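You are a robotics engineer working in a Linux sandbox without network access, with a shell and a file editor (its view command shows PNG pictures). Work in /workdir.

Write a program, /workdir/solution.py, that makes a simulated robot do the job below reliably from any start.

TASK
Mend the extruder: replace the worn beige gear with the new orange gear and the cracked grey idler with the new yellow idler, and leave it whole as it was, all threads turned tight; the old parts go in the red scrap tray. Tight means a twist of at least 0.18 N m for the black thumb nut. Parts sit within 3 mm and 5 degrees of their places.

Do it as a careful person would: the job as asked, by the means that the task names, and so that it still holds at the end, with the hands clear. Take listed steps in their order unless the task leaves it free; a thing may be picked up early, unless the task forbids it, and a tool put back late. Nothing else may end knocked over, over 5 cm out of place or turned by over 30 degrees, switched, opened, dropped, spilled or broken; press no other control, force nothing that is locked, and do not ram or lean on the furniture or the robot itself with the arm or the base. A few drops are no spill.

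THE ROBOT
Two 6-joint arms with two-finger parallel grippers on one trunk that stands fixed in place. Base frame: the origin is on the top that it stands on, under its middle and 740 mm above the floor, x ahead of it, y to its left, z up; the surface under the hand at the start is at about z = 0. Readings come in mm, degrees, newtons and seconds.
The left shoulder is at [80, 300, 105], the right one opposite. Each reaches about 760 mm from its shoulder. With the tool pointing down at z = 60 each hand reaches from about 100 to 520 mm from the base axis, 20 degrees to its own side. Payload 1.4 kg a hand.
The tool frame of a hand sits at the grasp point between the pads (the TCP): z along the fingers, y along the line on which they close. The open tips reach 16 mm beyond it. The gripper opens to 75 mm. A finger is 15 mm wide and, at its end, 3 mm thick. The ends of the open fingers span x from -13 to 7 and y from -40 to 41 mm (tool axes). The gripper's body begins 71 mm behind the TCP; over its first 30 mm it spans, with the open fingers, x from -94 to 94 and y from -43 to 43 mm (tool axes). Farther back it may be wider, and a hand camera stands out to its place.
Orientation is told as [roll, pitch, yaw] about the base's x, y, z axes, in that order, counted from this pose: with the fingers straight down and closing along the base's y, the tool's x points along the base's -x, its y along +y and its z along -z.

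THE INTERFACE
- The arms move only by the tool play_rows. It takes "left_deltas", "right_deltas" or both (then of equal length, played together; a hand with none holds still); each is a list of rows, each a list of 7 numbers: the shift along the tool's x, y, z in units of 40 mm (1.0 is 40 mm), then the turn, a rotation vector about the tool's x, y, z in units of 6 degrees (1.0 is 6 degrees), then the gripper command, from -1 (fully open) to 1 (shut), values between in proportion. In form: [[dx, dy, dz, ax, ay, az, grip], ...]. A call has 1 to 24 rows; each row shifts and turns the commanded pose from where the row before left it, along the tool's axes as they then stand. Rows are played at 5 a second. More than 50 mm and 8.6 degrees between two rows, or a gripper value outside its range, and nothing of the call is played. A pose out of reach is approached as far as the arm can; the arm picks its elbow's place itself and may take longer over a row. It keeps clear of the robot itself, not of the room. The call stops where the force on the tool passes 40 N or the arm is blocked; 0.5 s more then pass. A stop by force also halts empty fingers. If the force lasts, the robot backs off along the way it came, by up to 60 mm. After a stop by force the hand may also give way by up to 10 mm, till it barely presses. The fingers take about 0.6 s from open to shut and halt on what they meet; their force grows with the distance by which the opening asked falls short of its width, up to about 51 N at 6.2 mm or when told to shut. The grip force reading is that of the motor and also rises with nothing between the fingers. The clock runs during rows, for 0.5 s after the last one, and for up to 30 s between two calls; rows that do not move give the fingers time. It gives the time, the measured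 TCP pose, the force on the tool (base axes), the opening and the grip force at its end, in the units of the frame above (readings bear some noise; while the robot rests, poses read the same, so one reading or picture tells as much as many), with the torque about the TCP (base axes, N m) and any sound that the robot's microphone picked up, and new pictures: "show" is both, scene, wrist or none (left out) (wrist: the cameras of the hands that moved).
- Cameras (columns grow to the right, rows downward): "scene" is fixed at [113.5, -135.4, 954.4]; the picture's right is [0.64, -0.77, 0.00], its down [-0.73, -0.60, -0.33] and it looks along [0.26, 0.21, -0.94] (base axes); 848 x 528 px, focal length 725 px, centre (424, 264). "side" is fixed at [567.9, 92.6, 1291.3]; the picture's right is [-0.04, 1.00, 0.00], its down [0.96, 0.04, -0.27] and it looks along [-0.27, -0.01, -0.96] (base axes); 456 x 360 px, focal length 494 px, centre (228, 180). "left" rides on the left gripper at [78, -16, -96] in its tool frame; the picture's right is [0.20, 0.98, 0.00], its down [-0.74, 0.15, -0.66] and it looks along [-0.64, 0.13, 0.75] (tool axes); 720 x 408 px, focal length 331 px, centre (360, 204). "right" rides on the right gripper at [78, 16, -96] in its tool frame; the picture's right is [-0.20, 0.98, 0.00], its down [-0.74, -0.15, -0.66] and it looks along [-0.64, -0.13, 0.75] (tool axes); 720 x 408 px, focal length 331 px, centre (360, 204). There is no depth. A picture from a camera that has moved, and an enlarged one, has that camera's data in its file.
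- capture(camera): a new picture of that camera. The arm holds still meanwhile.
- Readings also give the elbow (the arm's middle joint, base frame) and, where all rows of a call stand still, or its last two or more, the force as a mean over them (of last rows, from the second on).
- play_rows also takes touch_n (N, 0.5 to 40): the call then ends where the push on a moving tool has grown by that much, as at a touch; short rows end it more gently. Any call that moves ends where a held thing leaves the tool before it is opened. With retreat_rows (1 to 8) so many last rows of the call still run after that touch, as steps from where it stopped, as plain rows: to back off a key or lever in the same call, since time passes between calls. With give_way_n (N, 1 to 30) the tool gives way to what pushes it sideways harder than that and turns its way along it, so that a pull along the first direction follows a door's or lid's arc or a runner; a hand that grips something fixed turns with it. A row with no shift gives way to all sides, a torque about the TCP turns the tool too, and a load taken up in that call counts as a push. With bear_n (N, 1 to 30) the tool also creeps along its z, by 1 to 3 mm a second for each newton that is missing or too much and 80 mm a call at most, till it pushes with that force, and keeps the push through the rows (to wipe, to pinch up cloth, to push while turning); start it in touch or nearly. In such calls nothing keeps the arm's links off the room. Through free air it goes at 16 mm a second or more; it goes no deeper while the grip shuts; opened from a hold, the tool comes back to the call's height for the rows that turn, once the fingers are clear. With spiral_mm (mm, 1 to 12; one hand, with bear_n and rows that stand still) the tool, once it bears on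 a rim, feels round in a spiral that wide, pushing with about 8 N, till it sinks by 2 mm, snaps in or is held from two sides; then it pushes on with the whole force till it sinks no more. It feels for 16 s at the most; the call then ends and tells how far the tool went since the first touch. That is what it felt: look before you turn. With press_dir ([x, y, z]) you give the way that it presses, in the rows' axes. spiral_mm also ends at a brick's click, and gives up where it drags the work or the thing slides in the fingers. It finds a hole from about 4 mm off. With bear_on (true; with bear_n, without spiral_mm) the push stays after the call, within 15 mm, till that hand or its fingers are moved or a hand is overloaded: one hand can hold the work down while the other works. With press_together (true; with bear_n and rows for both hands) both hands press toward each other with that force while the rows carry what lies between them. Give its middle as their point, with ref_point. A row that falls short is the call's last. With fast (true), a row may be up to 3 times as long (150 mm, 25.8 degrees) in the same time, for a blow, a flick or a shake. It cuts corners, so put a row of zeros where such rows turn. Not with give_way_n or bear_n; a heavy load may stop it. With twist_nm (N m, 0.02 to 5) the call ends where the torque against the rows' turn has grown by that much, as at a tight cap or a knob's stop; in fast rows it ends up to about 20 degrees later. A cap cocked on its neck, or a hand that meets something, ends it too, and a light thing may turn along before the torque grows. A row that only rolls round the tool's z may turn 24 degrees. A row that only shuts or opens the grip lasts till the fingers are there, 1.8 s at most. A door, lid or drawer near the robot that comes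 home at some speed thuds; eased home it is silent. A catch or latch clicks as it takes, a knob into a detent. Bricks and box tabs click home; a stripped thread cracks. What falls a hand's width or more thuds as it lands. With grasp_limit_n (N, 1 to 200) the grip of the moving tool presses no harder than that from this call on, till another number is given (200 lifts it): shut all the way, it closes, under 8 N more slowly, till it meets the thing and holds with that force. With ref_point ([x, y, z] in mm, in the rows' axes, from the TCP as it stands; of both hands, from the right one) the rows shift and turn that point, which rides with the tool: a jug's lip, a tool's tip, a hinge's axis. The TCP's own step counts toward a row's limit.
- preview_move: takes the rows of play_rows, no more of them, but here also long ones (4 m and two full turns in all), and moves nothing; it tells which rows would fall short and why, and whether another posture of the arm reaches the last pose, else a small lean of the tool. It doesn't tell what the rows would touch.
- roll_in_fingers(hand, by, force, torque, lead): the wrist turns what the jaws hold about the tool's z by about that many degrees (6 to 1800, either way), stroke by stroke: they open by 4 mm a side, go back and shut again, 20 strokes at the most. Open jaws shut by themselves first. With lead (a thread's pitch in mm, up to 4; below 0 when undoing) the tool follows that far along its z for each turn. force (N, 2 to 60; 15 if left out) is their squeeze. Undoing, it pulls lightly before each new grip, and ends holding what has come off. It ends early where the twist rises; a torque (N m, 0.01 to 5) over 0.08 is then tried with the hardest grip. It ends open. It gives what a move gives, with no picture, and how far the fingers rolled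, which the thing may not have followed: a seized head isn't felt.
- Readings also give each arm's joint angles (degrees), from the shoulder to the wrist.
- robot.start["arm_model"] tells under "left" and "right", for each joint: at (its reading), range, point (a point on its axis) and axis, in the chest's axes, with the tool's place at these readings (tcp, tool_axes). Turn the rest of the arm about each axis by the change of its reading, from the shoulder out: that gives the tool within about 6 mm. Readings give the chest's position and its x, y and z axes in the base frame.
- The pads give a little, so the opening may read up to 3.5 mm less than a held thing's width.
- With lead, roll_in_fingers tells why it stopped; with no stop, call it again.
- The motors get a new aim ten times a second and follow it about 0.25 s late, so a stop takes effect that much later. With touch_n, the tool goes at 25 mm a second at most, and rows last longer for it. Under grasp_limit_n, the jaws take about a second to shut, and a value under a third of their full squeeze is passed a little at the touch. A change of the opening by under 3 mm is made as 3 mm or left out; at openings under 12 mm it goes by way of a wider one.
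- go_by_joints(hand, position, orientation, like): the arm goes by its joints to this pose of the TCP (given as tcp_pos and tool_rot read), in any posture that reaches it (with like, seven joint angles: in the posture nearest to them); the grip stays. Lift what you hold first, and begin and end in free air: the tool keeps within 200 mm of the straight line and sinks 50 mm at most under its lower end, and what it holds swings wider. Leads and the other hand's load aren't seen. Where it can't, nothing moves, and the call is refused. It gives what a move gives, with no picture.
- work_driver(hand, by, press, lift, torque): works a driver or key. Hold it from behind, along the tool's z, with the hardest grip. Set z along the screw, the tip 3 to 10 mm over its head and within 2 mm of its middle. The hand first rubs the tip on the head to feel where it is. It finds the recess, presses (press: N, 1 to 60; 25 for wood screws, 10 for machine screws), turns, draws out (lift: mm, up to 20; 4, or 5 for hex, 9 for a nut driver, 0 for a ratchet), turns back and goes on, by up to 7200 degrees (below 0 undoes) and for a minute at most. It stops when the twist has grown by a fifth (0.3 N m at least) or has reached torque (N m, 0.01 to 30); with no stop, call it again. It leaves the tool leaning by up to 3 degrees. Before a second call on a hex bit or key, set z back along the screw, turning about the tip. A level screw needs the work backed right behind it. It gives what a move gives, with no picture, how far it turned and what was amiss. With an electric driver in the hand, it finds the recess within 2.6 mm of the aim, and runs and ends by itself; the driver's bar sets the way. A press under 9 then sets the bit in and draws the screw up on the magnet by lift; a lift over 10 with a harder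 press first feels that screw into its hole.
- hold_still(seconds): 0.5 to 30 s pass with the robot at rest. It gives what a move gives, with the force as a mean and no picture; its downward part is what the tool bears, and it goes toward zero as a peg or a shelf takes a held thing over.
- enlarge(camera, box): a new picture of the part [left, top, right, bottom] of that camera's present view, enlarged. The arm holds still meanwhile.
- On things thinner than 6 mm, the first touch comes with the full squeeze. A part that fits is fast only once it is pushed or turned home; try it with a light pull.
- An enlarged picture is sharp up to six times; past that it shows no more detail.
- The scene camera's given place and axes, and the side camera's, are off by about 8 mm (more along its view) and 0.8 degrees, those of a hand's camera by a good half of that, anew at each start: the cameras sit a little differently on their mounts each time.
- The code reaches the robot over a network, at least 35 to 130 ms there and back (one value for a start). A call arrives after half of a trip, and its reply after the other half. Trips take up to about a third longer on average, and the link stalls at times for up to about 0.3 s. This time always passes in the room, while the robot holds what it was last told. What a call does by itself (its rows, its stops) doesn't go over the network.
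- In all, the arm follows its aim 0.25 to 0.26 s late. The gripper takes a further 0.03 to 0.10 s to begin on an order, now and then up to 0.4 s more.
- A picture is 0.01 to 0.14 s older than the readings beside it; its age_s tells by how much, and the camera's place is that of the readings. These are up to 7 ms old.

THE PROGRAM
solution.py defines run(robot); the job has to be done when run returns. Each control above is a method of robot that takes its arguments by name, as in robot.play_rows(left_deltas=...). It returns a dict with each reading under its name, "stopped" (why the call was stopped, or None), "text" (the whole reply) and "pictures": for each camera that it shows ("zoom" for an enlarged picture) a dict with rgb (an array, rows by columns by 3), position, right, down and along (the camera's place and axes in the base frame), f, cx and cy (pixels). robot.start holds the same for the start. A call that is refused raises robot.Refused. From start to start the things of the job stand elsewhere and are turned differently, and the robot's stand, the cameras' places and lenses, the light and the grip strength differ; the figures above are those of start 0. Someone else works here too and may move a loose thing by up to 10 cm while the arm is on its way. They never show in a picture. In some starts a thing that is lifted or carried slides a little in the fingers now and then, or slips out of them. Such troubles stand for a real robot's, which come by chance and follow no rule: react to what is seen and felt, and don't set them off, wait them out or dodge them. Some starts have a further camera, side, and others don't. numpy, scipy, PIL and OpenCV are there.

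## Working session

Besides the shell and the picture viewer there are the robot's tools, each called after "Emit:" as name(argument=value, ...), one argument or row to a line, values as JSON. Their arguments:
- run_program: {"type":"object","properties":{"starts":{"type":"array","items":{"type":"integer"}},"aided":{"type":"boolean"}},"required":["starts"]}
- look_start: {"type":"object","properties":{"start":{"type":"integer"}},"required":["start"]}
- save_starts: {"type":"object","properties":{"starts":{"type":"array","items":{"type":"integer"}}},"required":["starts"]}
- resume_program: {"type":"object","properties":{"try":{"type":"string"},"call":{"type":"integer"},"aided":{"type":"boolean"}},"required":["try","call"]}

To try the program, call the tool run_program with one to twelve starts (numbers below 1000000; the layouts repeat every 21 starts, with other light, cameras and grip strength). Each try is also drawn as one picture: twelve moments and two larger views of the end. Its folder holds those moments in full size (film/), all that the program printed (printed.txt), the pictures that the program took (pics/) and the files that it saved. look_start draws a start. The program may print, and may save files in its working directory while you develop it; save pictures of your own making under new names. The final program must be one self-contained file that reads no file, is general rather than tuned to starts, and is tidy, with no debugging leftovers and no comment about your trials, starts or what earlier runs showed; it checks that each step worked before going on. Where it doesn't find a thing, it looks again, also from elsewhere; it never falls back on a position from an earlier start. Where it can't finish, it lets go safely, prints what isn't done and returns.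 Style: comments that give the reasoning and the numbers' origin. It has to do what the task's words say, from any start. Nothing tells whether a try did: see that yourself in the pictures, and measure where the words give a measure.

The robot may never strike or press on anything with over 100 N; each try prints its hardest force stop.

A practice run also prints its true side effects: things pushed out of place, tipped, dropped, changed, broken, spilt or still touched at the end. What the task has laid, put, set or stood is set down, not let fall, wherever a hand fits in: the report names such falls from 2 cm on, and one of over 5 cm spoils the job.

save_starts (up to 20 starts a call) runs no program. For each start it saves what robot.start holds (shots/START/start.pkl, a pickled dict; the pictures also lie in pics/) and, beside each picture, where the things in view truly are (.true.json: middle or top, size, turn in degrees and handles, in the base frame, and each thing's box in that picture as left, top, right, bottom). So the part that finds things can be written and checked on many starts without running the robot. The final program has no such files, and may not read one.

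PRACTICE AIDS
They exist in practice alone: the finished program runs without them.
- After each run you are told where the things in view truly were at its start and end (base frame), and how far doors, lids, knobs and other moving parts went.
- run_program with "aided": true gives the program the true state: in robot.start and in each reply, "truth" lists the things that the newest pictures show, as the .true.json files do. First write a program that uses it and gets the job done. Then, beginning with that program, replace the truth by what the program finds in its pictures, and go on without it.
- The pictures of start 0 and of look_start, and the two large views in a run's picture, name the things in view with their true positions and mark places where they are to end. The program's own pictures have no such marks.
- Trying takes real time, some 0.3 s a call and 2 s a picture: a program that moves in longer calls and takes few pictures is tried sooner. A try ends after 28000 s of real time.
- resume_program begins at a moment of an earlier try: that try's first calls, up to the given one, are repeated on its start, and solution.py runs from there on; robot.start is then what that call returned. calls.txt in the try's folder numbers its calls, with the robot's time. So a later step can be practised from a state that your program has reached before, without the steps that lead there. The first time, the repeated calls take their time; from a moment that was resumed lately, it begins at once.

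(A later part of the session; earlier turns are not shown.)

```bash
cd /workdir && ls runs/076_start129 runs/076_start129/film && cat runs/076_start129/printed.txt && wc -l runs/076_start129/calls.txt && ls runs/076_start129/pics | wc -l && cmp solution.py old/v12/solution_final.py && echo same
```

```text
runs/076_start129:
calls.txt
film
film.png
pics
printed.txt
solution.py

runs/076_start129/film:
00_0s.png
01_56s.png
02_97s.png
03_161s.png
04_257s.png
05_407s.png
06_560s.png
07_775s.png
08_961s.png
09_1185s.png
10_1397s.png
11_1654s.png
Trouble: it slipped out of the fingers
Trouble: the hand is held up by something
Trouble: the hand is held up by something
Trouble: it slipped out of the fingers
Trouble: the thumb nut is not where it was
Trouble: the thumb nut is not where it was
Trouble: the thumb nut is not where it was
Trouble: the thumb nut is not where it was
Trouble: the hand is held up by something
Trouble: the thumb nut is not where it was
Trouble: the thumb nut was not found
Trouble: the thumb nut is not where it was
Trouble: the thumb nut is not where it was
Trouble: the thumb nut is not where it was
Trouble: the thumb nut is not where it was
Trouble: the thumb nut was not found
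Not done: the thumb nut is not fitted; the thumb nut is not tight
1148 runs/076_start129/calls.txt
474
same
```

View /workdir/runs/076_start129/film.png

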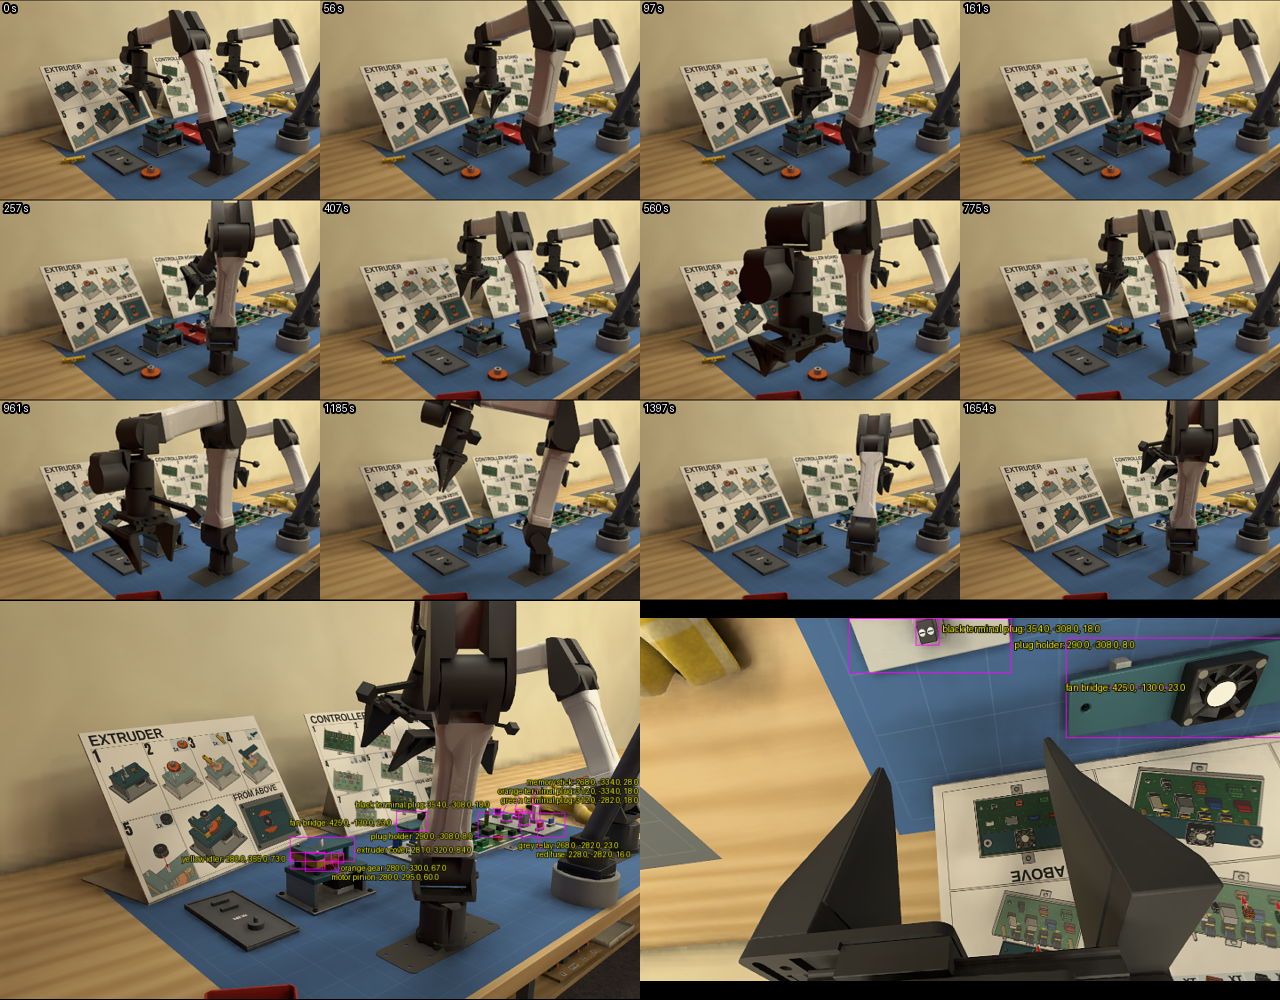

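```bash
cd /workdir && head -3 runs/076_start129/calls.txt | cut -c1-300; awk '{print}' runs/076_start129/calls.txt | sed -n 60,330p | cut -c1-170
```

```text
1 2.0 s play_rows
2 3.0 s play_rows
3 5.8 s play_rows
60 96.7 s play_rows
61 97.4 s go_by_joints
62 101.0 s play_rows
63 102.2 s play_rows
64 106.0 s play_rows
65 107.7 s play_rows
66 109.7 s play_rows
67 112.5 s play_rows
68 113.3 s go_by_joints
69 116.9 s play_rows
70 118.5 s play_rows
71 122.3 s play_rows
72 124.1 s play_rows
73 126.1 s play_rows
74 128.9 s play_rows
75 129.7 s go_by_joints
76 133.2 s play_rows
77 134.4 s play_rows
78 138.2 s play_rows
79 139.9 s play_rows
80 142.0 s play_rows
81 144.7 s play_rows
82 145.7 s go_by_joints
83 149.3 s play_rows
84 150.4 s play_rows
85 154.2 s play_rows
86 156.0 s play_rows
87 158.0 s play_rows
88 160.8 s play_rows
89 161.6 s go_by_joints
90 165.1 s play_rows
91 166.8 s play_rows
92 170.6 s play_rows
93 172.3 s play_rows
94 174.3 s play_rows
95 177.1 s play_rows
96 177.9 s go_by_joints
97 181.5 s play_rows
98 182.6 s play_rows
99 186.4 s play_rows
100 188.2 s play_rows
101 190.2 s play_rows
102 193.0 s play_rows
103 193.7 s go_by_joints
104 197.3 s play_rows
105 198.5 s play_rows
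106 202.3 s play_rows
107 204.1 s play_rows
108 206.1 s play_rows
109 208.8 s play_rows
110 209.6 s go_by_joints
111 213.2 s play_rows
112 214.3 s play_rows
113 218.2 s play_rows
114 220.0 s play_rows
115 222.4 s play_rows
116 222.4 s preview_move
117 223.4 s play_rows
118 224.2 s go_by_joints
119 224.2 s capture
120 224.3 s enlarge
121 224.8 s preview_move
122 225.0 s preview_move
123 228.1 s play_rows
124 229.3 s play_rows
125 229.4 s preview_move
126 230.3 s play_rows
127 231.1 s play_rows
128 232.5 s play_rows
129 235.1 s play_rows
130 235.2 s capture
131 235.6 s preview_move
132 235.7 s preview_move
133 237.0 s play_rows
134 237.7 s go_by_joints
135 243.1 s play_rows
136 244.3 s play_rows
137 245.1 s play_rows
138 247.6 s play_rows
139 247.7 s capture
140 248.9 s capture
141 249.0 s enlarge
142 249.7 s preview_move
143 249.9 s preview_move
144 251.0 s play_rows
145 251.8 s go_by_joints
146 256.6 s play_rows
147 258.5 s play_rows
148 259.7 s play_rows
149 262.5 s play_rows
150 262.5 s capture
151 262.6 s enlarge
152 265.3 s play_rows
153 265.6 s capture
154 265.6 s enlarge
155 270.4 s play_rows
156 276.1 s play_rows
157 278.3 s play_rows
158 278.4 s preview_move
159 280.9 s play_rows
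160 281.7 s go_by_joints
161 281.7 s capture
162 281.8 s enlarge
163 282.4 s preview_move
164 282.4 s preview_move
165 282.5 s preview_move
166 282.6 s preview_move
167 282.7 s preview_move
168 288.1 s play_rows
169 290.2 s play_rows
170 291.0 s play_rows
171 291.1 s capture
172 292.1 s play_rows
173 294.2 s play_rows
174 298.2 s play_rows
175 299.6 s play_rows
176 299.6 s preview_move
177 301.6 s play_rows
178 302.4 s go_by_joints
179 302.8 s preview_move
180 302.9 s preview_move
181 303.0 s preview_move
182 303.1 s preview_move
183 304.1 s play_rows
184 304.8 s go_by_joints
185 310.2 s play_rows
186 313.4 s play_rows
187 314.1 s play_rows
188 314.2 s capture
189 314.6 s preview_move
190 320.1 s play_rows
191 322.1 s play_rows
192 322.9 s play_rows
193 322.9 s capture
194 323.9 s play_rows
195 326.1 s play_rows
196 329.7 s play_rows
197 330.7 s play_rows
198 330.7 s preview_move
199 333.1 s play_rows
200 333.9 s go_by_joints
201 334.3 s preview_move
202 334.4 s preview_move
203 334.5 s preview_move
204 335.4 s play_rows
205 336.2 s go_by_joints
206 341.7 s play_rows
207 343.8 s play_rows
208 344.6 s play_rows
209 344.7 s capture
210 345.7 s play_rows
211 347.9 s play_rows
212 351.6 s play_rows
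213 352.8 s play_rows
214 354.0 s play_rows
215 356.2 s play_rows
216 356.2 s preview_move
217 358.6 s play_rows
218 359.4 s go_by_joints
219 363.2 s play_rows
220 364.3 s play_rows
221 365.3 s play_rows
222 367.9 s play_rows
223 367.9 s capture
224 368.0 s enlarge
225 372.9 s play_rows
226 374.0 s play_rows
227 376.8 s play_rows
228 376.9 s preview_move
229 378.2 s play_rows
230 379.0 s go_by_joints
231 379.1 s capture
232 379.1 s enlarge
233 380.2 s preview_move
234 384.8 s play_rows
235 385.5 s play_rows
236 385.6 s capture
237 386.6 s preview_move
238 392.1 s play_rows
239 392.9 s play_rows
240 392.9 s capture
241 393.9 s play_rows
242 396.1 s play_rows
243 399.7 s play_rows
244 400.7 s play_rows
245 401.9 s play_rows
246 404.0 s play_rows
247 404.1 s preview_move
248 406.7 s play_rows
249 407.5 s go_by_joints
250 410.5 s play_rows
251 411.5 s play_rows
252 412.8 s play_rows
253 415.4 s play_rows
254 415.6 s capture
255 415.7 s enlarge
256 420.5 s play_rows
257 421.7 s play_rows
258 424.9 s play_rows
259 424.9 s preview_move
260 426.5 s play_rows
261 427.3 s go_by_joints
262 427.3 s capture
263 427.4 s enlarge
264 427.6 s preview_move
265 430.6 s play_rows
266 431.4 s play_rows
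267 434.0 s play_rows
268 434.0 s capture
269 434.3 s preview_move
270 439.7 s play_rows
271 441.7 s play_rows
272 442.5 s play_rows
273 445.1 s play_rows
274 445.1 s capture
275 450.6 s play_rows
276 451.4 s play_rows
277 454.8 s play_rows
278 454.8 s capture
279 457.2 s play_rows
280 457.3 s capture
281 459.7 s play_rows
282 459.8 s capture
283 462.1 s play_rows
284 462.2 s capture
285 464.6 s play_rows
286 464.7 s capture
287 467.1 s play_rows
288 467.1 s capture
289 468.0 s preview_move
290 468.1 s preview_move
291 470.1 s play_rows
292 470.9 s play_rows
293 473.4 s play_rows
294 473.5 s capture
295 474.0 s preview_move
296 476.6 s play_rows
297 478.8 s play_rows
298 482.4 s play_rows
299 483.8 s play_rows
300 485.0 s play_rows
301 487.2 s play_rows
302 487.2 s capture
303 487.3 s enlarge
304 487.4 s preview_move
305 487.5 s preview_move
306 487.6 s preview_move
307 490.0 s play_rows
308 490.7 s go_by_joints
309 492.3 s play_rows
310 493.1 s play_rows
311 495.7 s play_rows
312 495.7 s capture
313 496.0 s preview_move
314 497.2 s play_rows
315 498.0 s go_by_joints
316 502.9 s play_rows
317 504.1 s play_rows
318 505.3 s play_rows
319 507.9 s play_rows
320 507.9 s capture
321 508.0 s enlarge
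322 513.1 s play_rows
323 514.1 s play_rows
324 515.3 s play_rows
325 519.9 s play_rows
326 520.0 s preview_move
327 521.3 s play_rows
328 522.1 s go_by_joints
329 522.1 s capture
330 522.2 s enlarge
```

```bash
cd /workdir && wc -l src/*.py && grep -n "^def \|^class \|^    def " src/job.py src/bench.py src/arm.py
```

```text
   311 src/arm.py
   371 src/bench.py
    90 src/dbg.py
    11 src/exp.py
    81 src/geo.py
     6 src/head.py
   765 src/job.py
    82 src/parts.py
   250 src/see.py
   123 src/shapes.py
  2090 total
src/job.py:14:class Handler:
src/job.py:15:    def __init__(self, robot):
src/job.py:23:    def clearance(self, T, opening, but):
src/job.py:39:    def strain(self, T, opening, but=None):
src/job.py:48:    def cheapest(self, options, but=None, low=True, further=lambda T: 0):
src/job.py:65:    def seat_for(self, part, in_hand, width):
src/job.py:76:    def over_stud(self, tips, wrist):
src/job.py:83:    def look_from(self, T):
src/job.py:90:    def survey(self):
src/job.py:102:    def best_sight(self, looks, part):
src/job.py:110:    def take_stock(self):
src/job.py:148:    def look_down_on(self, spot, turn):
src/job.py:164:    def find_near(self, part):
src/job.py:185:    def find(self, part):
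src/job.py:195:    def inspect(self, part):
src/job.py:208:    def hover_over_seated(self, part):
src/job.py:228:    def grasps_of(self, part, lying):
src/job.py:257:    def choose_grasp(self, part):
src/job.py:270:    def hover_over_loose(self, part):
src/job.py:295:    def take(self, part):
src/job.py:316:    def lift(self, part, G):
src/job.py:330:    def look_at_held(self):
src/job.py:333:    def check_hold(self, look):
src/job.py:352:    def let_go(self):
src/job.py:358:    def set_down(self, T):
src/job.py:379:    def ways_to_lie(part, in_hand, width):
src/job.py:395:    def free_spot(self):
src/job.py:444:    def lay_aside(self):
src/job.py:457:    def scrap(self):
src/job.py:484:    def line_up(self, seat, height):
src/job.py:501:    def push_down(self, T, height, end):
src/job.py:514:    def put_on(self, seat):
src/job.py:527:    def install(self, seat):
src/job.py:542:class Job(Handler):
src/job.py:548:    def __init__(self, robot):
src/job.py:554:    def tips(self):
src/job.py:557:    def has_nut(self):
src/job.py:561:    def nut_height(self, wrist):
src/job.py:575:    def grip_nut(self, height, wrist):
src/job.py:588:    def pull_off_nut(self):
src/job.py:602:    def unscrew(self):
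src/job.py:620:    def screw_down(self):
src/job.py:643:    def check_tight(self):
src/job.py:658:    def in_tray(self, part):
src/job.py:665:    def left_to_do(self):
src/job.py:672:    def step(self):
src/job.py:700:    def trace_fallen(self, part):
src/job.py:713:    def recover(self):
src/job.py:725:    def attempt(self, *actions):
src/job.py:736:    def mend(self):
src/job.py:750:    def retire(self):
src/job.py:757:def run(robot):
src/bench.py:8:def grasp(y, tips, yaw, x=0.0):
src/bench.py:13:def by_faces(G):
src/bench.py:18:class Part:
src/bench.py:23:    def __init__(self, name, solids, colour, seat=(0, 0, 0), entry=0, grasps=(), is_round=False):
src/bench.py:39:    def height(self, extruder, found):
src/bench.py:42:    def sits_wrong(self, extruder, found):
src/bench.py:47:def gear(name, colour):
src/bench.py:55:def idler(name, colour):
src/bench.py:64:def cover():
src/bench.py:75:def thumb_nut():
src/bench.py:84:class Look:
src/bench.py:87:    def __init__(self, view, q, opening):
src/bench.py:91:class Bench:
src/bench.py:95:    def __init__(self, robot, arm):
src/bench.py:118:    def look(self, close_on=None):
src/bench.py:132:    def camera(self, look):
src/bench.py:135:    def assembly(self, but=None):
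src/bench.py:138:    def others(self, look, but):
src/bench.py:147:    def fit(self, look, part, guess, spread):
src/bench.py:164:    def fit_loose(self, look, part, guess, spread):
src/bench.py:176:    def holes_belie(self, look, part, T):
src/bench.py:193:    def calibrate_camera(self):
src/bench.py:202:    def learn(self, look, fit):
src/bench.py:230:    def see_extruder(self, look, spread=(3, 3, 3, 0.8, 0.8, 0.8)):
src/bench.py:238:    def see_seated(self, look, part, extruder):
src/bench.py:245:    def see_tray_beside(self, look, T):
src/bench.py:254:    def is_bare(self, look, points):
src/bench.py:264:    def guesses(self, look, part, patches, blob):
src/bench.py:292:    def likelihood(self, look, part, T, near):
src/bench.py:308:    def detect(self, look, part, near=False):
src/bench.py:340:    def laid_flat(self, look):
src/bench.py:347:    def draw_map(self, looks):
src/bench.py:369:    def from_map(self, table, points):
src/arm.py:8:class Trouble(Exception):
src/arm.py:12:class Slipped(Trouble):
src/arm.py:21:def tool_reading(reply):
src/arm.py:26:def drawn_in(q, far=False, higher=False):
src/arm.py:33:class Chain:
src/arm.py:36:    def __init__(self, start):
src/arm.py:44:    def frames(self, q):
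src/arm.py:53:    def fk(self, q):
src/arm.py:56:    def bearing(self, points):
src/arm.py:59:    def wrist(self, T, points):
src/arm.py:63:    def ik(self, T, q=None):
src/arm.py:78:    def leaning_ik(self, T, q=None):
src/arm.py:89:    def margin(self, q):
src/arm.py:93:class Arm:
src/arm.py:100:    def __init__(self, robot):
src/arm.py:109:    def take_aim(self, q):
src/arm.py:113:    def note(self, reply):
src/arm.py:119:    def deviation(self, q, error):
src/arm.py:125:    def tool_at(self, q, error=None):
src/arm.py:129:    def tool(self):
src/arm.py:133:    def dangling(self):
src/arm.py:137:    def travel_height(self):
src/arm.py:141:    def joints_for(self, T, near=None):
src/arm.py:145:    def reach(self, T):
src/arm.py:149:    def meets_body(self, aims):
src/arm.py:157:    def nearness_to_body(self, T):
src/arm.py:173:    def play(self, aims, rest=1):
src/arm.py:188:    def roll(self, angle, pace=15.0, **options):
src/arm.py:197:    def send(self, rows, **options):
src/arm.py:219:    def set_opening(self, opening):
src/arm.py:223:    def shift(self, shift, step=4.0):
src/arm.py:228:    def renew_aim(self):
src/arm.py:244:    def way_up(self, height, aside):
src/arm.py:254:    def rise(self):
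src/arm.py:266:    def ends_of_swing(self, q):
src/arm.py:272:    def swing(self, q):
src/arm.py:277:    def travel(self, T):
src/arm.py:284:    def settle_within(self, T, slack, tries=5):
src/arm.py:291:    def is_at(self, T, slack):
src/arm.py:296:    def settle(self, T, onward=None):
```

```bash
cd /workdir && sed -n 1,460p src/job.py
```

```text
from bench import *  # DEV


# ------------------------------------------------------------------------------------------------
# Handling: finding, taking, laying down and fitting one part
# ------------------------------------------------------------------------------------------------

# Joints 2 to 6 for looking round, with the camera 320 mm up; the others show what the first hides.
SURVEYS = [(-20, 100, 85, 105, -60), (-10, 90, 85, 105, -75), (-30, 110, 85, 105, -60)]
HOVER = 25.0   # over a grasp, the fingertips are then at least 12 mm above the part
SLACK = 16.0   # the fingers open this much wider than the part


class Handler:
    def __init__(self, robot):
        self.robot, self.arm = robot, Arm(robot)
        self.bench = Bench(robot, self.arm)
        self.surveys = 0
        self.failed = []   # poses of the tool that led to trouble, so that the next try is made another way

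    # --- choosing poses

    def clearance(self, T, opening, but):
        """The least gap between the hand at T and what stands on the bench, other than the part `but`."""
        bench = self.bench
        shape = whole_hand(opening)
        hand = apply(T, shape.points[::5])
        # The leaflets lean back by 27 degrees; 20 are counted on.
        gaps = [bench.from_map(bench.leaflets, hand - np.outer(hand[:, 2], 0.36 * X)) - 5,
                np.linalg.norm(hand[:, :2], axis=1) - np.interp(hand[:, 2], (50, 120), (60, 35)),   # the robot's mast
                np.linalg.norm((hand - self.arm.chain.base)[:, :2], axis=1) - 50]                   # the arm's foot
        things = [(bench.assembly(but), bench.extruder), (TRAY_WALLS, bench.tray.pose)]
        things += [(part.shape, part.pose) for part in bench.parts if part is not but]
        for thing, at in things:
            if at is not None and np.linalg.norm((at - T)[:2, 3]) < 260:
                gaps += [thing.distance(apply(inv(at), hand)), shape.distance(apply(inv(T) @ at, thing.points[::2]))]
        return min(gap.min() for gap in gaps)

    def strain(self, T, opening, but=None):
        """A cost for being near the joints' limits or near other things; inf where it can't be done."""
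        arm = self.arm
        margin = min(arm.chain.margin(arm.joints_for(raised(T, h))) for h in (0, np.clip(125 - T[2, 3], 0, HOVER)))
        if margin < 2:
            return np.inf
        gap = self.clearance(T, opening, but)
        return np.inf if gap < -3 else max(0, 8 - margin) + max(0, 12 - gap) * 0.7

    def cheapest(self, options, but=None, low=True, further=lambda T: 0):
        """Of options (cost, tool pose, opening, ...), the one of least cost, further cost and strain, or None.
        Only a low hand can meet the robot's body."""
        best, least = None, np.inf
        for option in sorted(options, key=lambda o: o[0]):
            if option[0] >= least:
                break
            total = option[0] + self.strain(option[1], option[2], but)
            total += 5 * sum(np.abs(nudge_between(T, option[1])).max() < 20 for T in self.failed)
            if total < least:
                total += further(option[1])
            if total < least and low:
                total += self.arm.nearness_to_body(option[1])
            if total < least:
                best, least = option, total
        return best

    def seat_for(self, part, in_hand, width):
        """The pose in the extruder in which the arm can seat a part held like this, or None."""
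        # The tool may lean by 20 degrees, and it must push near the holes.
        if tilt_of(in_hand) < 160 or np.linalg.norm(apply(inv(in_hand), 16 * Z)[:2]) > 42:
            return None
        # A round part may be turned, a gear by whole teeth.
        seats = [part.seat @ spin(k * TOOTH) for k in ((0, 8, -8, 17) if part.is_round else (0,))]
        choice = self.cheapest([(4 * k, self.bench.extruder @ seat @ inv(in_hand), round(width + SLACK), seat)
                                for k, seat in enumerate(seats)], part, low=False)
        return choice and choice[3]

    def over_stud(self, tips, wrist):
        """The tool on the stud's axis, with the fingertips at that height and the last joint near that angle."""
        extruder = self.bench.extruder
        return extruder @ grasp(0, tips, self.arm.chain.bearing(extruder[:3, 3]) + wrist - yaw_of(extruder))

    # --- finding things

    def look_from(self, T):
        arm = self.arm
        arm.travel(T)
        if not arm.holding and arm.opening < OPEN - 3:
            arm.set_opening(OPEN)
        arm.settle(T)

    def survey(self):
        arm, posture = self.arm, SURVEYS[self.surveys % len(SURVEYS)]
        self.surveys += 1
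        arm.swing(np.array([arm.aim[0], *posture]))
        if not arm.holding:
            arm.set_opening(3)   # shut, the fingers hide least
        looks = []
        for bearing in np.linspace(-75, 75, 6) * (1 if arm.aim[0] < 0 else -1):
            arm.play([np.array([bearing, *posture])], rest=2)
            looks.append(self.bench.look())
        return looks

    def best_sight(self, looks, part):
        QUIET[0] = True  # DEV
        score, look, fit = max(((s, look, fit) for look in looks for s, fit in [self.bench.detect(look, part)]),
                               key=lambda found: found[0])
        QUIET[0] = False  # DEV
        say('sight', part and part.name, score, fit and fit.pose[:3, 3], fit and np.r_[yaw_of(fit.pose), tilt_of(fit.pose)])  # DEV
        return (look, fit) if score > 0.4 else (None, None)

    def take_stock(self):
        """Finds the extruder, the tray and the spares, and calibrates the camera and the arm."""
        arm = self.arm
        bench = self.bench = Bench(self.robot, arm)
        arm.error[:] = 0
        arm.play([np.array([0, 0, 85, 84, 90, 0])])   # back from the leaflet, which may stand close
        arm.set_opening(OPEN)
        for bearing in (0, -30, 30):
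            arm.play([np.array([bearing, *SURVEYS[0]])], rest=2)
            if bench.calibrate_camera():
                break
        looks = []
        for _ in SURVEYS:
            looks += self.survey()
            look, fit = self.best_sight(looks, None)
            if fit:
                break
        else:
            raise Trouble('the extruder was not found')
        bench.learn(look, fit)
        for other in looks:
            if other is not look:
                bench.see_extruder(other, (8, 8, 8, 2, 2, 2))
        bench.draw_map(looks)
        # Near sights with the wrist turned different ways tell the joints' errors apart.
        sights = 0
        for wrist in (80, 0, -80):
            T = self.over_stud(115, wrist)
            if self.strain(T, OPEN) < np.inf:
                self.look_from(T)
                sights += bench.see_extruder(bench.look(), (8, 8, 8, 2, 2, 2)) is not None
        if not sights:
            raise Trouble('what looked like the extruder does not from near by')
        bench.draw_map(looks)
        for part in (bench.tray, bench.new_gear, bench.new_idler):
            fit = self.best_sight(looks, part)[1]
            part.pose = fit and fit.pose

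    def look_down_on(self, spot, turn):
        """A look from over a spot of the table, or from beside it, with all that is held well above everything.
        The wrist turns by about that much for it."""
        arm, options = self.arm, []
        inward = unit(self.bench.extruder[:3, 3] - spot)
        for yaw, aside in product(range(0, 360, 30), (0, 50, 90)):
            with suppress(Trouble):
                q = arm.reach(pose((spot + aside * inward) * [1, 1, 0]) @ grasp(0, 130 if arm.holding else 118, yaw))
                q[3] = min(q[3], arm.chain.high[3] - 4)
                options.append((abs(abs(q[5] - arm.aim[5]) - turn) / 90 + aside / 6, arm.tool_at(q), OPEN))
        choice = self.cheapest(options)
        if choice is None:
            return None
        self.look_from(choice[1])
        return self.bench.look()

    def find_near(self, part):
        """Looks where a loose thing is thought to be, if need be again and from the other side."""
        bench = self.bench
        for turn in (0, 180):
            look = self.look_down_on(apply(part.pose, part.shape.middle), turn)
            score, fit = bench.detect(look, part, near=True) if look else (0, None)
            say('down on', part.name, score, fit and fit.pose[:3, 3], fit and np.r_[yaw_of(fit.pose), tilt_of(fit.pose)])  # DEV
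            if score > 0.4:
                if part.tumbled:
                    if part.pin_holes and fit.pose[:3, 2] @ part.pose[:3, 2] < 0:
                        fit.pose = fit.pose @ part.turned_over   # as it was, unless its holes show otherwise
                    look = bench.look(apply(fit.pose, part.shape.points))
                    fit = bench.fit_loose(look, part, fit.pose, [3, 3, 4, 5, 5, 3])
                    say('down on, closer', fit.quality, fit.pose[:3, 3], tilt_of(fit.pose))  # DEV
                    bench.see_tray_beside(look, fit.pose)
                part.pose = lying_flat(fit.pose, 7)
                return True
        part.not_at.append(part.pose[:3, 3])
        part.pose = None
        return False

    def find(self, part):
        """A loose thing may have been moved since it was seen; if it isn't near, the bench is searched."""
        for searches_left in range(len(SURVEYS), -1, -1):
            if part.pose is not None and self.find_near(part):
                return
            if searches_left:
                fit = self.best_sight(self.survey(), part)[1]
                part.pose = fit and fit.pose
        raise Trouble(f'the {part.name} was not found')

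    def inspect(self, part):
        """A close look at a part's seat: the extruder's pose, and the part's (None if it isn't there)."""
        bench = self.bench
        look = bench.look(apply(bench.extruder @ part.seat, part.shape.points))
        extruder = bench.see_extruder(look)
        if extruder is None:
            raise Trouble('the extruder does not look as it should')
        found = bench.see_seated(look, part, extruder)
        say('  seated', part.name, found is not None and nudge_between(extruder @ part.seat, found))  # DEV
        return extruder, found

    # --- taking a part

    def hover_over_seated(self, part):
        """Over a part on the extruder. Gives the tool's pose for the grasp, the grasp and its width."""
        arm, bench = self.arm, self.bench
        seat = bench.extruder @ part.seat
        options = [(3 * cost, seat @ G, width + SLACK, G, width) for G, width, cost in part.grasps]
        choice = self.cheapest(options, part, low=False)
        if choice is None:
            raise Trouble(f'the {part.name} is out of reach')
        _, T, _, G, width = choice
        arm.travel(raised(T, HOVER))
        arm.set_opening(width + SLACK)
        arm.settle_within(raised(T, HOVER), 2.5)
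        extruder, found = self.inspect(part)
        if found is None:
            bench.stack.remove(part)
            raise Trouble(f'the {part.name} is not on its seat')
        if part is bench.old_gear:   # turned like this one, the new gear will mesh with the pinion
            bench.new_gear.seat = part.seat @ spin(yaw_of(inv(extruder @ part.seat) @ found))
        return raised(extruder @ part.seat @ G, max(part.height(extruder, found), 0)), G, width

    def grasps_of(self, part, lying):
        """Options for grasping a loose part that lies so, with the tool tipped about the fingers' closing line."""
        floor = apply(lying, part.shape.points)[:, 2].min()
        for (upright, width, cost), lean in product(part.grasps, np.arange(-180, 180, 7.5)):
            if lean and by_faces(upright):   # the same as a turn of the part
                continue
            G, hand = nudged(upright, lean * np.eye(6)[4], 12 * Z), whole_hand(width + SLACK).points
            poses = [lying @ spin(yaw) for yaw in (range(0, 360, 15) if part.is_round else (0,))]
            poses = [at for at in poses if tilt_of(at @ G) > 130]
            if not poses:
                continue
            # The fingers stop up to 4 mm short, so as to keep over the part's own flange and over the table.
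            G = G @ pose(min(part.shape.distance(apply(G, hand)).min() - 1.2, 0) * Z)
            if part.shape.distance(apply(G, hand)).min() < 0.5:
                continue
            # A grasp that doesn't do for the seat costs a detour: the part is laid down and taken anew.
            if part in self.bench.whole:
                cost += abs(lean) / 3
                if self.seat_for(part, inv(G), width) is None:
                    cost += 5 + 2 * len(part.laid)
                    cost += min((rest for rest, *_ in self.ways_to_lie(part, inv(G), width)), default=180) / 2
            for at in poses:
                short = max(floor + 1.2 - apply(at @ G, hand)[:, 2].min(), 0)
                T = at @ G @ pose(short / (at @ G)[2, 2] * Z)
                away = abs(yaw_of(T @ inv(self.arm.tool)))
                if short < 4:
                    yield (cost + (180 - tilt_of(T)) / 6 + short / 2 + part.is_round * away / 90,
                           T, width + SLACK, inv(at) @ T, width)

    def choose_grasp(self, part):
        """The robot reckons its room with the fingers as they stand; if no grasp is left so, they are narrowed."""
        options = list(self.grasps_of(part, part.pose))
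        choice = self.cheapest(options, part)
        openings = sorted({option[2] for option in options if option[2] < OPEN})
        while choice is None:
            if not openings:
                raise Trouble(f'there is no room to grasp the {part.name}')
            opening = openings.pop()
            self.arm.set_opening(opening)
            choice = self.cheapest([option for option in options if option[2] == opening], part)
        return choice

    def hover_over_loose(self, part):
        """Over a loose part, once a close look has shown it where the hand expects it."""
        arm, bench = self.arm, self.bench
        self.find(part)
        back, failed, planned_for = pose((0, 0, -HOVER)), self.failed, None
        for slack in (3, 3, 3, 4, 5, 6):
            if planned_for is None or np.abs(nudge_between(planned_for, part.pose)).max() > 10:
                self.failed = failed
                _, T, _, G, width = self.choose_grasp(part)
                say('grasp', part.name, width, G[:3, 3], 'lean', 180 - tilt_of(G), 'tool', 180 - tilt_of(T))  # DEV
                self.failed = failed + [T]             # it counts as failed until the part is in hand
                part.pose = planned_for = T @ inv(G)   # a round part's yaw is taken to suit the grasp
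                arm.travel(T @ back)
                arm.set_opening(width + SLACK)
            arm.settle_within(part.pose @ G @ back, 1.5, 3)
            look = bench.look(apply(part.pose, part.shape.points))
            fit = bench.fit_loose(look, part, part.pose, [4, 4, 4, 4, 4, 0.01 if part.is_round else 4])
            if min(fit.quality, fit.match) < 0.45 or fit.quality + fit.match < 1.1:   # glare may take half its colour
                part.not_at.append(part.pose[:3, 3])
                break
            part.pose, before = lying_flat(fit.pose, 5), part.pose
            if np.abs(nudge_between(before @ G, part.pose @ G)).max() < slack:
                return part.pose @ G, G, width
        raise Trouble(f'the {part.name} is not where it was')

    def take(self, part):
        arm = self.arm
        seated = part in self.bench.stack
        T, G, width = self.hover_over_seated(part) if seated else self.hover_over_loose(part)
        arm.settle(T @ pose((0, 0, -HOVER)), onward=HOVER * T[:3, 2])
        short = -nudge_between(T, arm.tool)[2]
        if 1.5 < short < 6:
            arm.shift(min(short, 5) * T[:3, 2])
        say('  grasp miss', short, nudge_between(T, arm.tool))  # DEV
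        # In the free the tool ends within 4 mm. Fingers that shut while they bear on a light thing flick it away.
        if np.linalg.norm(nudge_between(T, arm.tool)[:3]) > 8:
            arm.shift(-HOVER * T[:3, 2])
            raise Trouble(f'the fingers do not get down to the {part.name}')
        arm.set_opening(0)
        say('  width', arm.opening)  # DEV
        # The pads give by up to 3.5 mm; a fallen part may be caught a little askew.
        if not width - 5 < arm.opening < width + (7 if part.tumbled else 3):
            raise Trouble(f'the fingers did not close on the {part.name}')
        self.failed.clear()
        self.lift(part, G)

    def lift(self, part, G):
        arm, bench = self.arm, self.bench
        arm.holding, bench.held, bench.in_hand, bench.fallen = True, part, inv(G), []
        arm.overhang = np.linalg.norm(part.shape.points - G[:3, 3], axis=1).max()
        if part in bench.stack:
            bench.stack.remove(part)
            part.pose = bench.extruder @ part.seat
            arm.shift((part.entry + 8) * Z, 3)
        else:
            arm.shift(25 * Z)
        arm.rise()
        part.pose = None
        self.check_hold(self.look_at_held())

    def look_at_held(self):
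        return self.bench.look(apply(self.arm.tool @ self.bench.in_hand, self.bench.held.shape.points))

    def check_hold(self, look):
        """How the part sits in the fingers. They centre and square it, but it can slide and swivel between them."""
        bench, part = self.bench, self.bench.held
        across = np.abs(bench.in_hand[1, :3])
        tool, best = self.arm.tool_at(look.q), None
        for slide, widen in ((0, 1), (6, 1), (12, 1), (0, 2.5), (8, 2.5)):
            spread = np.r_[widen * (4 - 3.2 * across), widen * (1.2 + 5 * across)]
            spread[5] *= 0.001 if part.is_round else 1
            fit = bench.fit_loose(look, part, raised(tool @ bench.in_hand, -slide), spread)
            best = fit if best is None or fit.quality > best.quality else best
            if best.quality > 0.58:
                break
        if best.quality > 0.4:
            bench.in_hand = inv(tool) @ best.pose
        say('  in hand', part.name, best.quality, bench.in_hand[:3, 3], turn_of(bench.in_hand @ part.grasps[0][0]))  # DEV
        return best.quality > 0.4

    # --- laying a part down

    def let_go(self):
        arm = self.arm
        arm.holding, self.bench.held = False, None
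        arm.set_opening(arm.opening + SLACK)
        arm.shift(-HOVER * arm.tool[:3, 2])

    def set_down(self, T):
        """Lowers the held part till it stands, with the tool near T, and lets go."""
        arm, bench, part = self.arm, self.bench, self.bench.held
        self.failed.append(T)   # until the part is down
        arm.travel(raised(T, 8))
        arm.settle(raised(T, 8), onward=-10 * Z)
        for _ in range(4):
            # Friction alone keeps the tool up to 5 mm over its aim; more shows that the part stands.
            behind = (arm.tool - arm.tool_at(arm.aim - arm.lag))[2, 3]
            say('  set down', behind, arm.tool[2, 3] - T[2, 3])  # DEV
            if behind > 5.5:
                break
            arm.shift(-4 * Z, 2)
        arm.shift(max(behind - 2, 0) * Z)
        part.pose = lying_flat(arm.tool @ bench.in_hand, 40)
        # An idler's or the cover's two faces are so alike that, once it has fallen, each look checks them anew.
        part.tumbled = tilt_of(T @ bench.in_hand) > 7 or part.tumbled and not part.is_round
        self.failed.clear()
        self.let_go()

    @staticmethod
    def ways_to_lie(part, in_hand, width):
        """Poses on the table's origin in which a part held like this can be let go with the hand clear of the table:
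        (the tilt at which it comes to rest, the cost of its toppling and the tool's leaning, pose, hand)."""
        for turn, (rest, (least, most)) in product(np.arange(-175, 181, 5), part.rests.items()):
            tilt, lying = abs(turn), pose(R=rotvec(turn * in_hand[1, :3])) @ pose(-part.shape.middle)
            if by_faces(inv(in_hand)):   # it can then only be stood on edge again
                tilt, lying = 90, pose(R=rotvec(90 * X)) @ lying
            lean = 180 - tilt_of(lying @ inv(in_hand))
            # On edge, the idler and the cover stand on their long straight side.
            steady = part.is_round or not 45 < tilt < 135 or lying[2, 1] < -0.5
            if least <= tilt <= most and steady and lean < 75:
                lying = raised(lying, -apply(lying, part.shape.points)[:, 2].min())
                hand = apply(lying @ inv(in_hand), whole_hand(round(width + SLACK)).points)
                if hand[:, 2].min() > -3:
                    yield rest, abs(tilt - rest) / 4 + lean / 8, lying, hand

    def free_spot(self):
        """The tool's pose for laying the held part on bare mat, as near upright and as it will be seated as may be."""
        arm, bench, part = self.arm, self.bench, self.bench.held
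        room = bench.room
        for other in bench.parts:
            if other.pose is not None:
                away = (bench.cells - apply(other.pose, other.shape.middle))[..., :2]
                room = np.minimum(room, np.linalg.norm(away, axis=-1) - other.radius)
        spots = bench.cells[::3, ::3][room[::3, ::3] > 10]
        # Nearer the mast, or farther out, the hand couldn't come at the part from all sides.
        spots = spots[(np.linalg.norm(spots, axis=1) > 135) & (np.linalg.norm(spots - arm.chain.base, axis=1) < 430)]
        # Best are spots near the extruder, in front of the robot and at the arm's middle reach.
        out = np.linalg.norm(spots - arm.chain.base, axis=1)
        costs = np.linalg.norm(spots - bench.extruder[:3, 3], axis=1) / 100 + 3 * (spots[:, 0] < 40)
        costs += np.interp(out, (150, 230, 280, 460), (6, 0.5, 0, 3))
        # The wrist must also reach the grasp that does for the seat, as that is how it will be taken up.
        later = min(part.grasps, key=lambda g: self.seat_for(part, inv(g[0]), g[1]) is None)[0]
        options, best_grasps = [], {}

        def hemmed_in(T):
            """A cost if, lying there, it leaves no room for any of the best grasps. A round part has many."""
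            at = lying_flat(T @ bench.in_hand, 80)
            side = round(tilt_of(at) / 90)
            if side not in best_grasps:
                grasps = [] if part.is_round else sorted(self.grasps_of(part, at), key=lambda g: g[0])
                best_grasps[side] = [g for g in grasps[:3] if g[0] < grasps[0][0] + 20]
            strains = (self.strain(at @ G, opening, part) for _, _, opening, G, _ in best_grasps[side])
            return 0 if part.is_round or any(strain < 8 for strain in strains) else 12

        ways = [(rest / 2 + cost, *way) for rest, cost, *way in self.ways_to_lie(part, bench.in_hand, arm.opening)]
        for (cost, lying, hand), yaw in product(sorted(ways, key=lambda way: way[0])[:5], range(-180, 180, 20)):
            # The part needs room, also to topple, and so does what there is of the hand under 25 mm.
            points, turn = apply(lying, part.shape.points[::5]), spin(yaw_of(bench.extruder) + yaw)
            outline = np.r_[points, points - np.outer(points[:, 2], lying[:3, 2]), hand[hand[:, 2] < 25][::3]]
            spare = bench.from_map(room, spots[:, None] + apply(turn, outline)).min(axis=1)
            T = turn @ lying @ inv(bench.in_hand)
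            wrist = 0 if part.is_round else np.abs(arm.chain.wrist(turn @ lying @ later, spots))
            totals = costs + cost + abs(yaw) / 180 + np.maximum(30 - spare, 0) / 6 + np.clip(wrist - 95, 0, 40) / 3
            for at in part.laid:   # another place or turn may give the hand the room that it lacked
                totals += 4 * (abs(yaw_of(turn @ lying @ inv(at))) < 50)
                totals += 4 * (np.linalg.norm(spots - at[:3, 3], axis=1) < 80)
            options += [(total, pose(spot) @ T, round(arm.opening + SLACK))
                        for spot, total in zip(spots[spare > 6], totals[spare > 6])]
        choice = self.cheapest(options, part, further=hemmed_in)
        if choice is None:
            raise Trouble(f'there is no room to lay the {part.name} down')
        say('aside', part.name, choice[0], (choice[1] @ bench.in_hand)[:3, 3], yaw_of(choice[1] @ bench.in_hand), 'tilt', tilt_of(choice[1] @ bench.in_hand), 'tool', 180 - tilt_of(choice[1]), len(options))  # DEV
        return choice[1]

    def lay_aside(self):
        arm, bench = self.arm, self.bench
        for _ in range(3):
            T = self.free_spot()
            bench.held.laid.append(T @ bench.in_hand)
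            arm.travel(raised(T, max(arm.travel_height - T[2, 3], 125)))
            look = bench.look()
            if bench.is_bare(look, apply(T @ bench.in_hand, bench.held.shape.points)):
                break
            say('  not bare')  # DEV
            bench.draw_map([look])   # something was put there meanwhile
        self.set_down(T)

    def scrap(self):
        """Into the tray: the idler at its far end, the gear at its near end."""
        arm, bench, part = self.arm, self.bench, self.bench.held
        self.find(bench.tray)
```

```bash
cd /workdir && ls runs/076_start129/pics | grep png | head -60 | tr '\n' ' '
```

```text
000_left.png 000_right.png 000_scene.png 000_side.png 005_left.png 010_left.png 012_left.png 014_left.png 017_left.png 019_left.png 021_left.png 027_left.png 036_left.png 044_left.png 054_left.png 055_zoom.png 1006_left.png 1007_left.png 1008_zoom.png 1018_left.png 1019_zoom.png 1021_left.png 1022_zoom.png 1024_left.png 1025_zoom.png 1039_left.png 1040_left.png 1041_zoom.png 1050_left.png 1051_zoom.png 1053_left.png 1054_zoom.png 1058_left.png 1059_zoom.png 1071_left.png 1079_left.png 1080_left.png 1081_zoom.png 1093_left.png 1094_zoom.png 1109_left.png 1110_left.png 1111_zoom.png 1120_left.png 1121_zoom.png 1134_left.png 1143_left.png 1150_left.png 1152_left.png 1154_left.png 1156_left.png 1158_left.png 1160_left.png 1165_left.png 1167_left.png 1169_left.png 1171_left.png 1173_left.png 1175_left.png 1179_left.png 
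```

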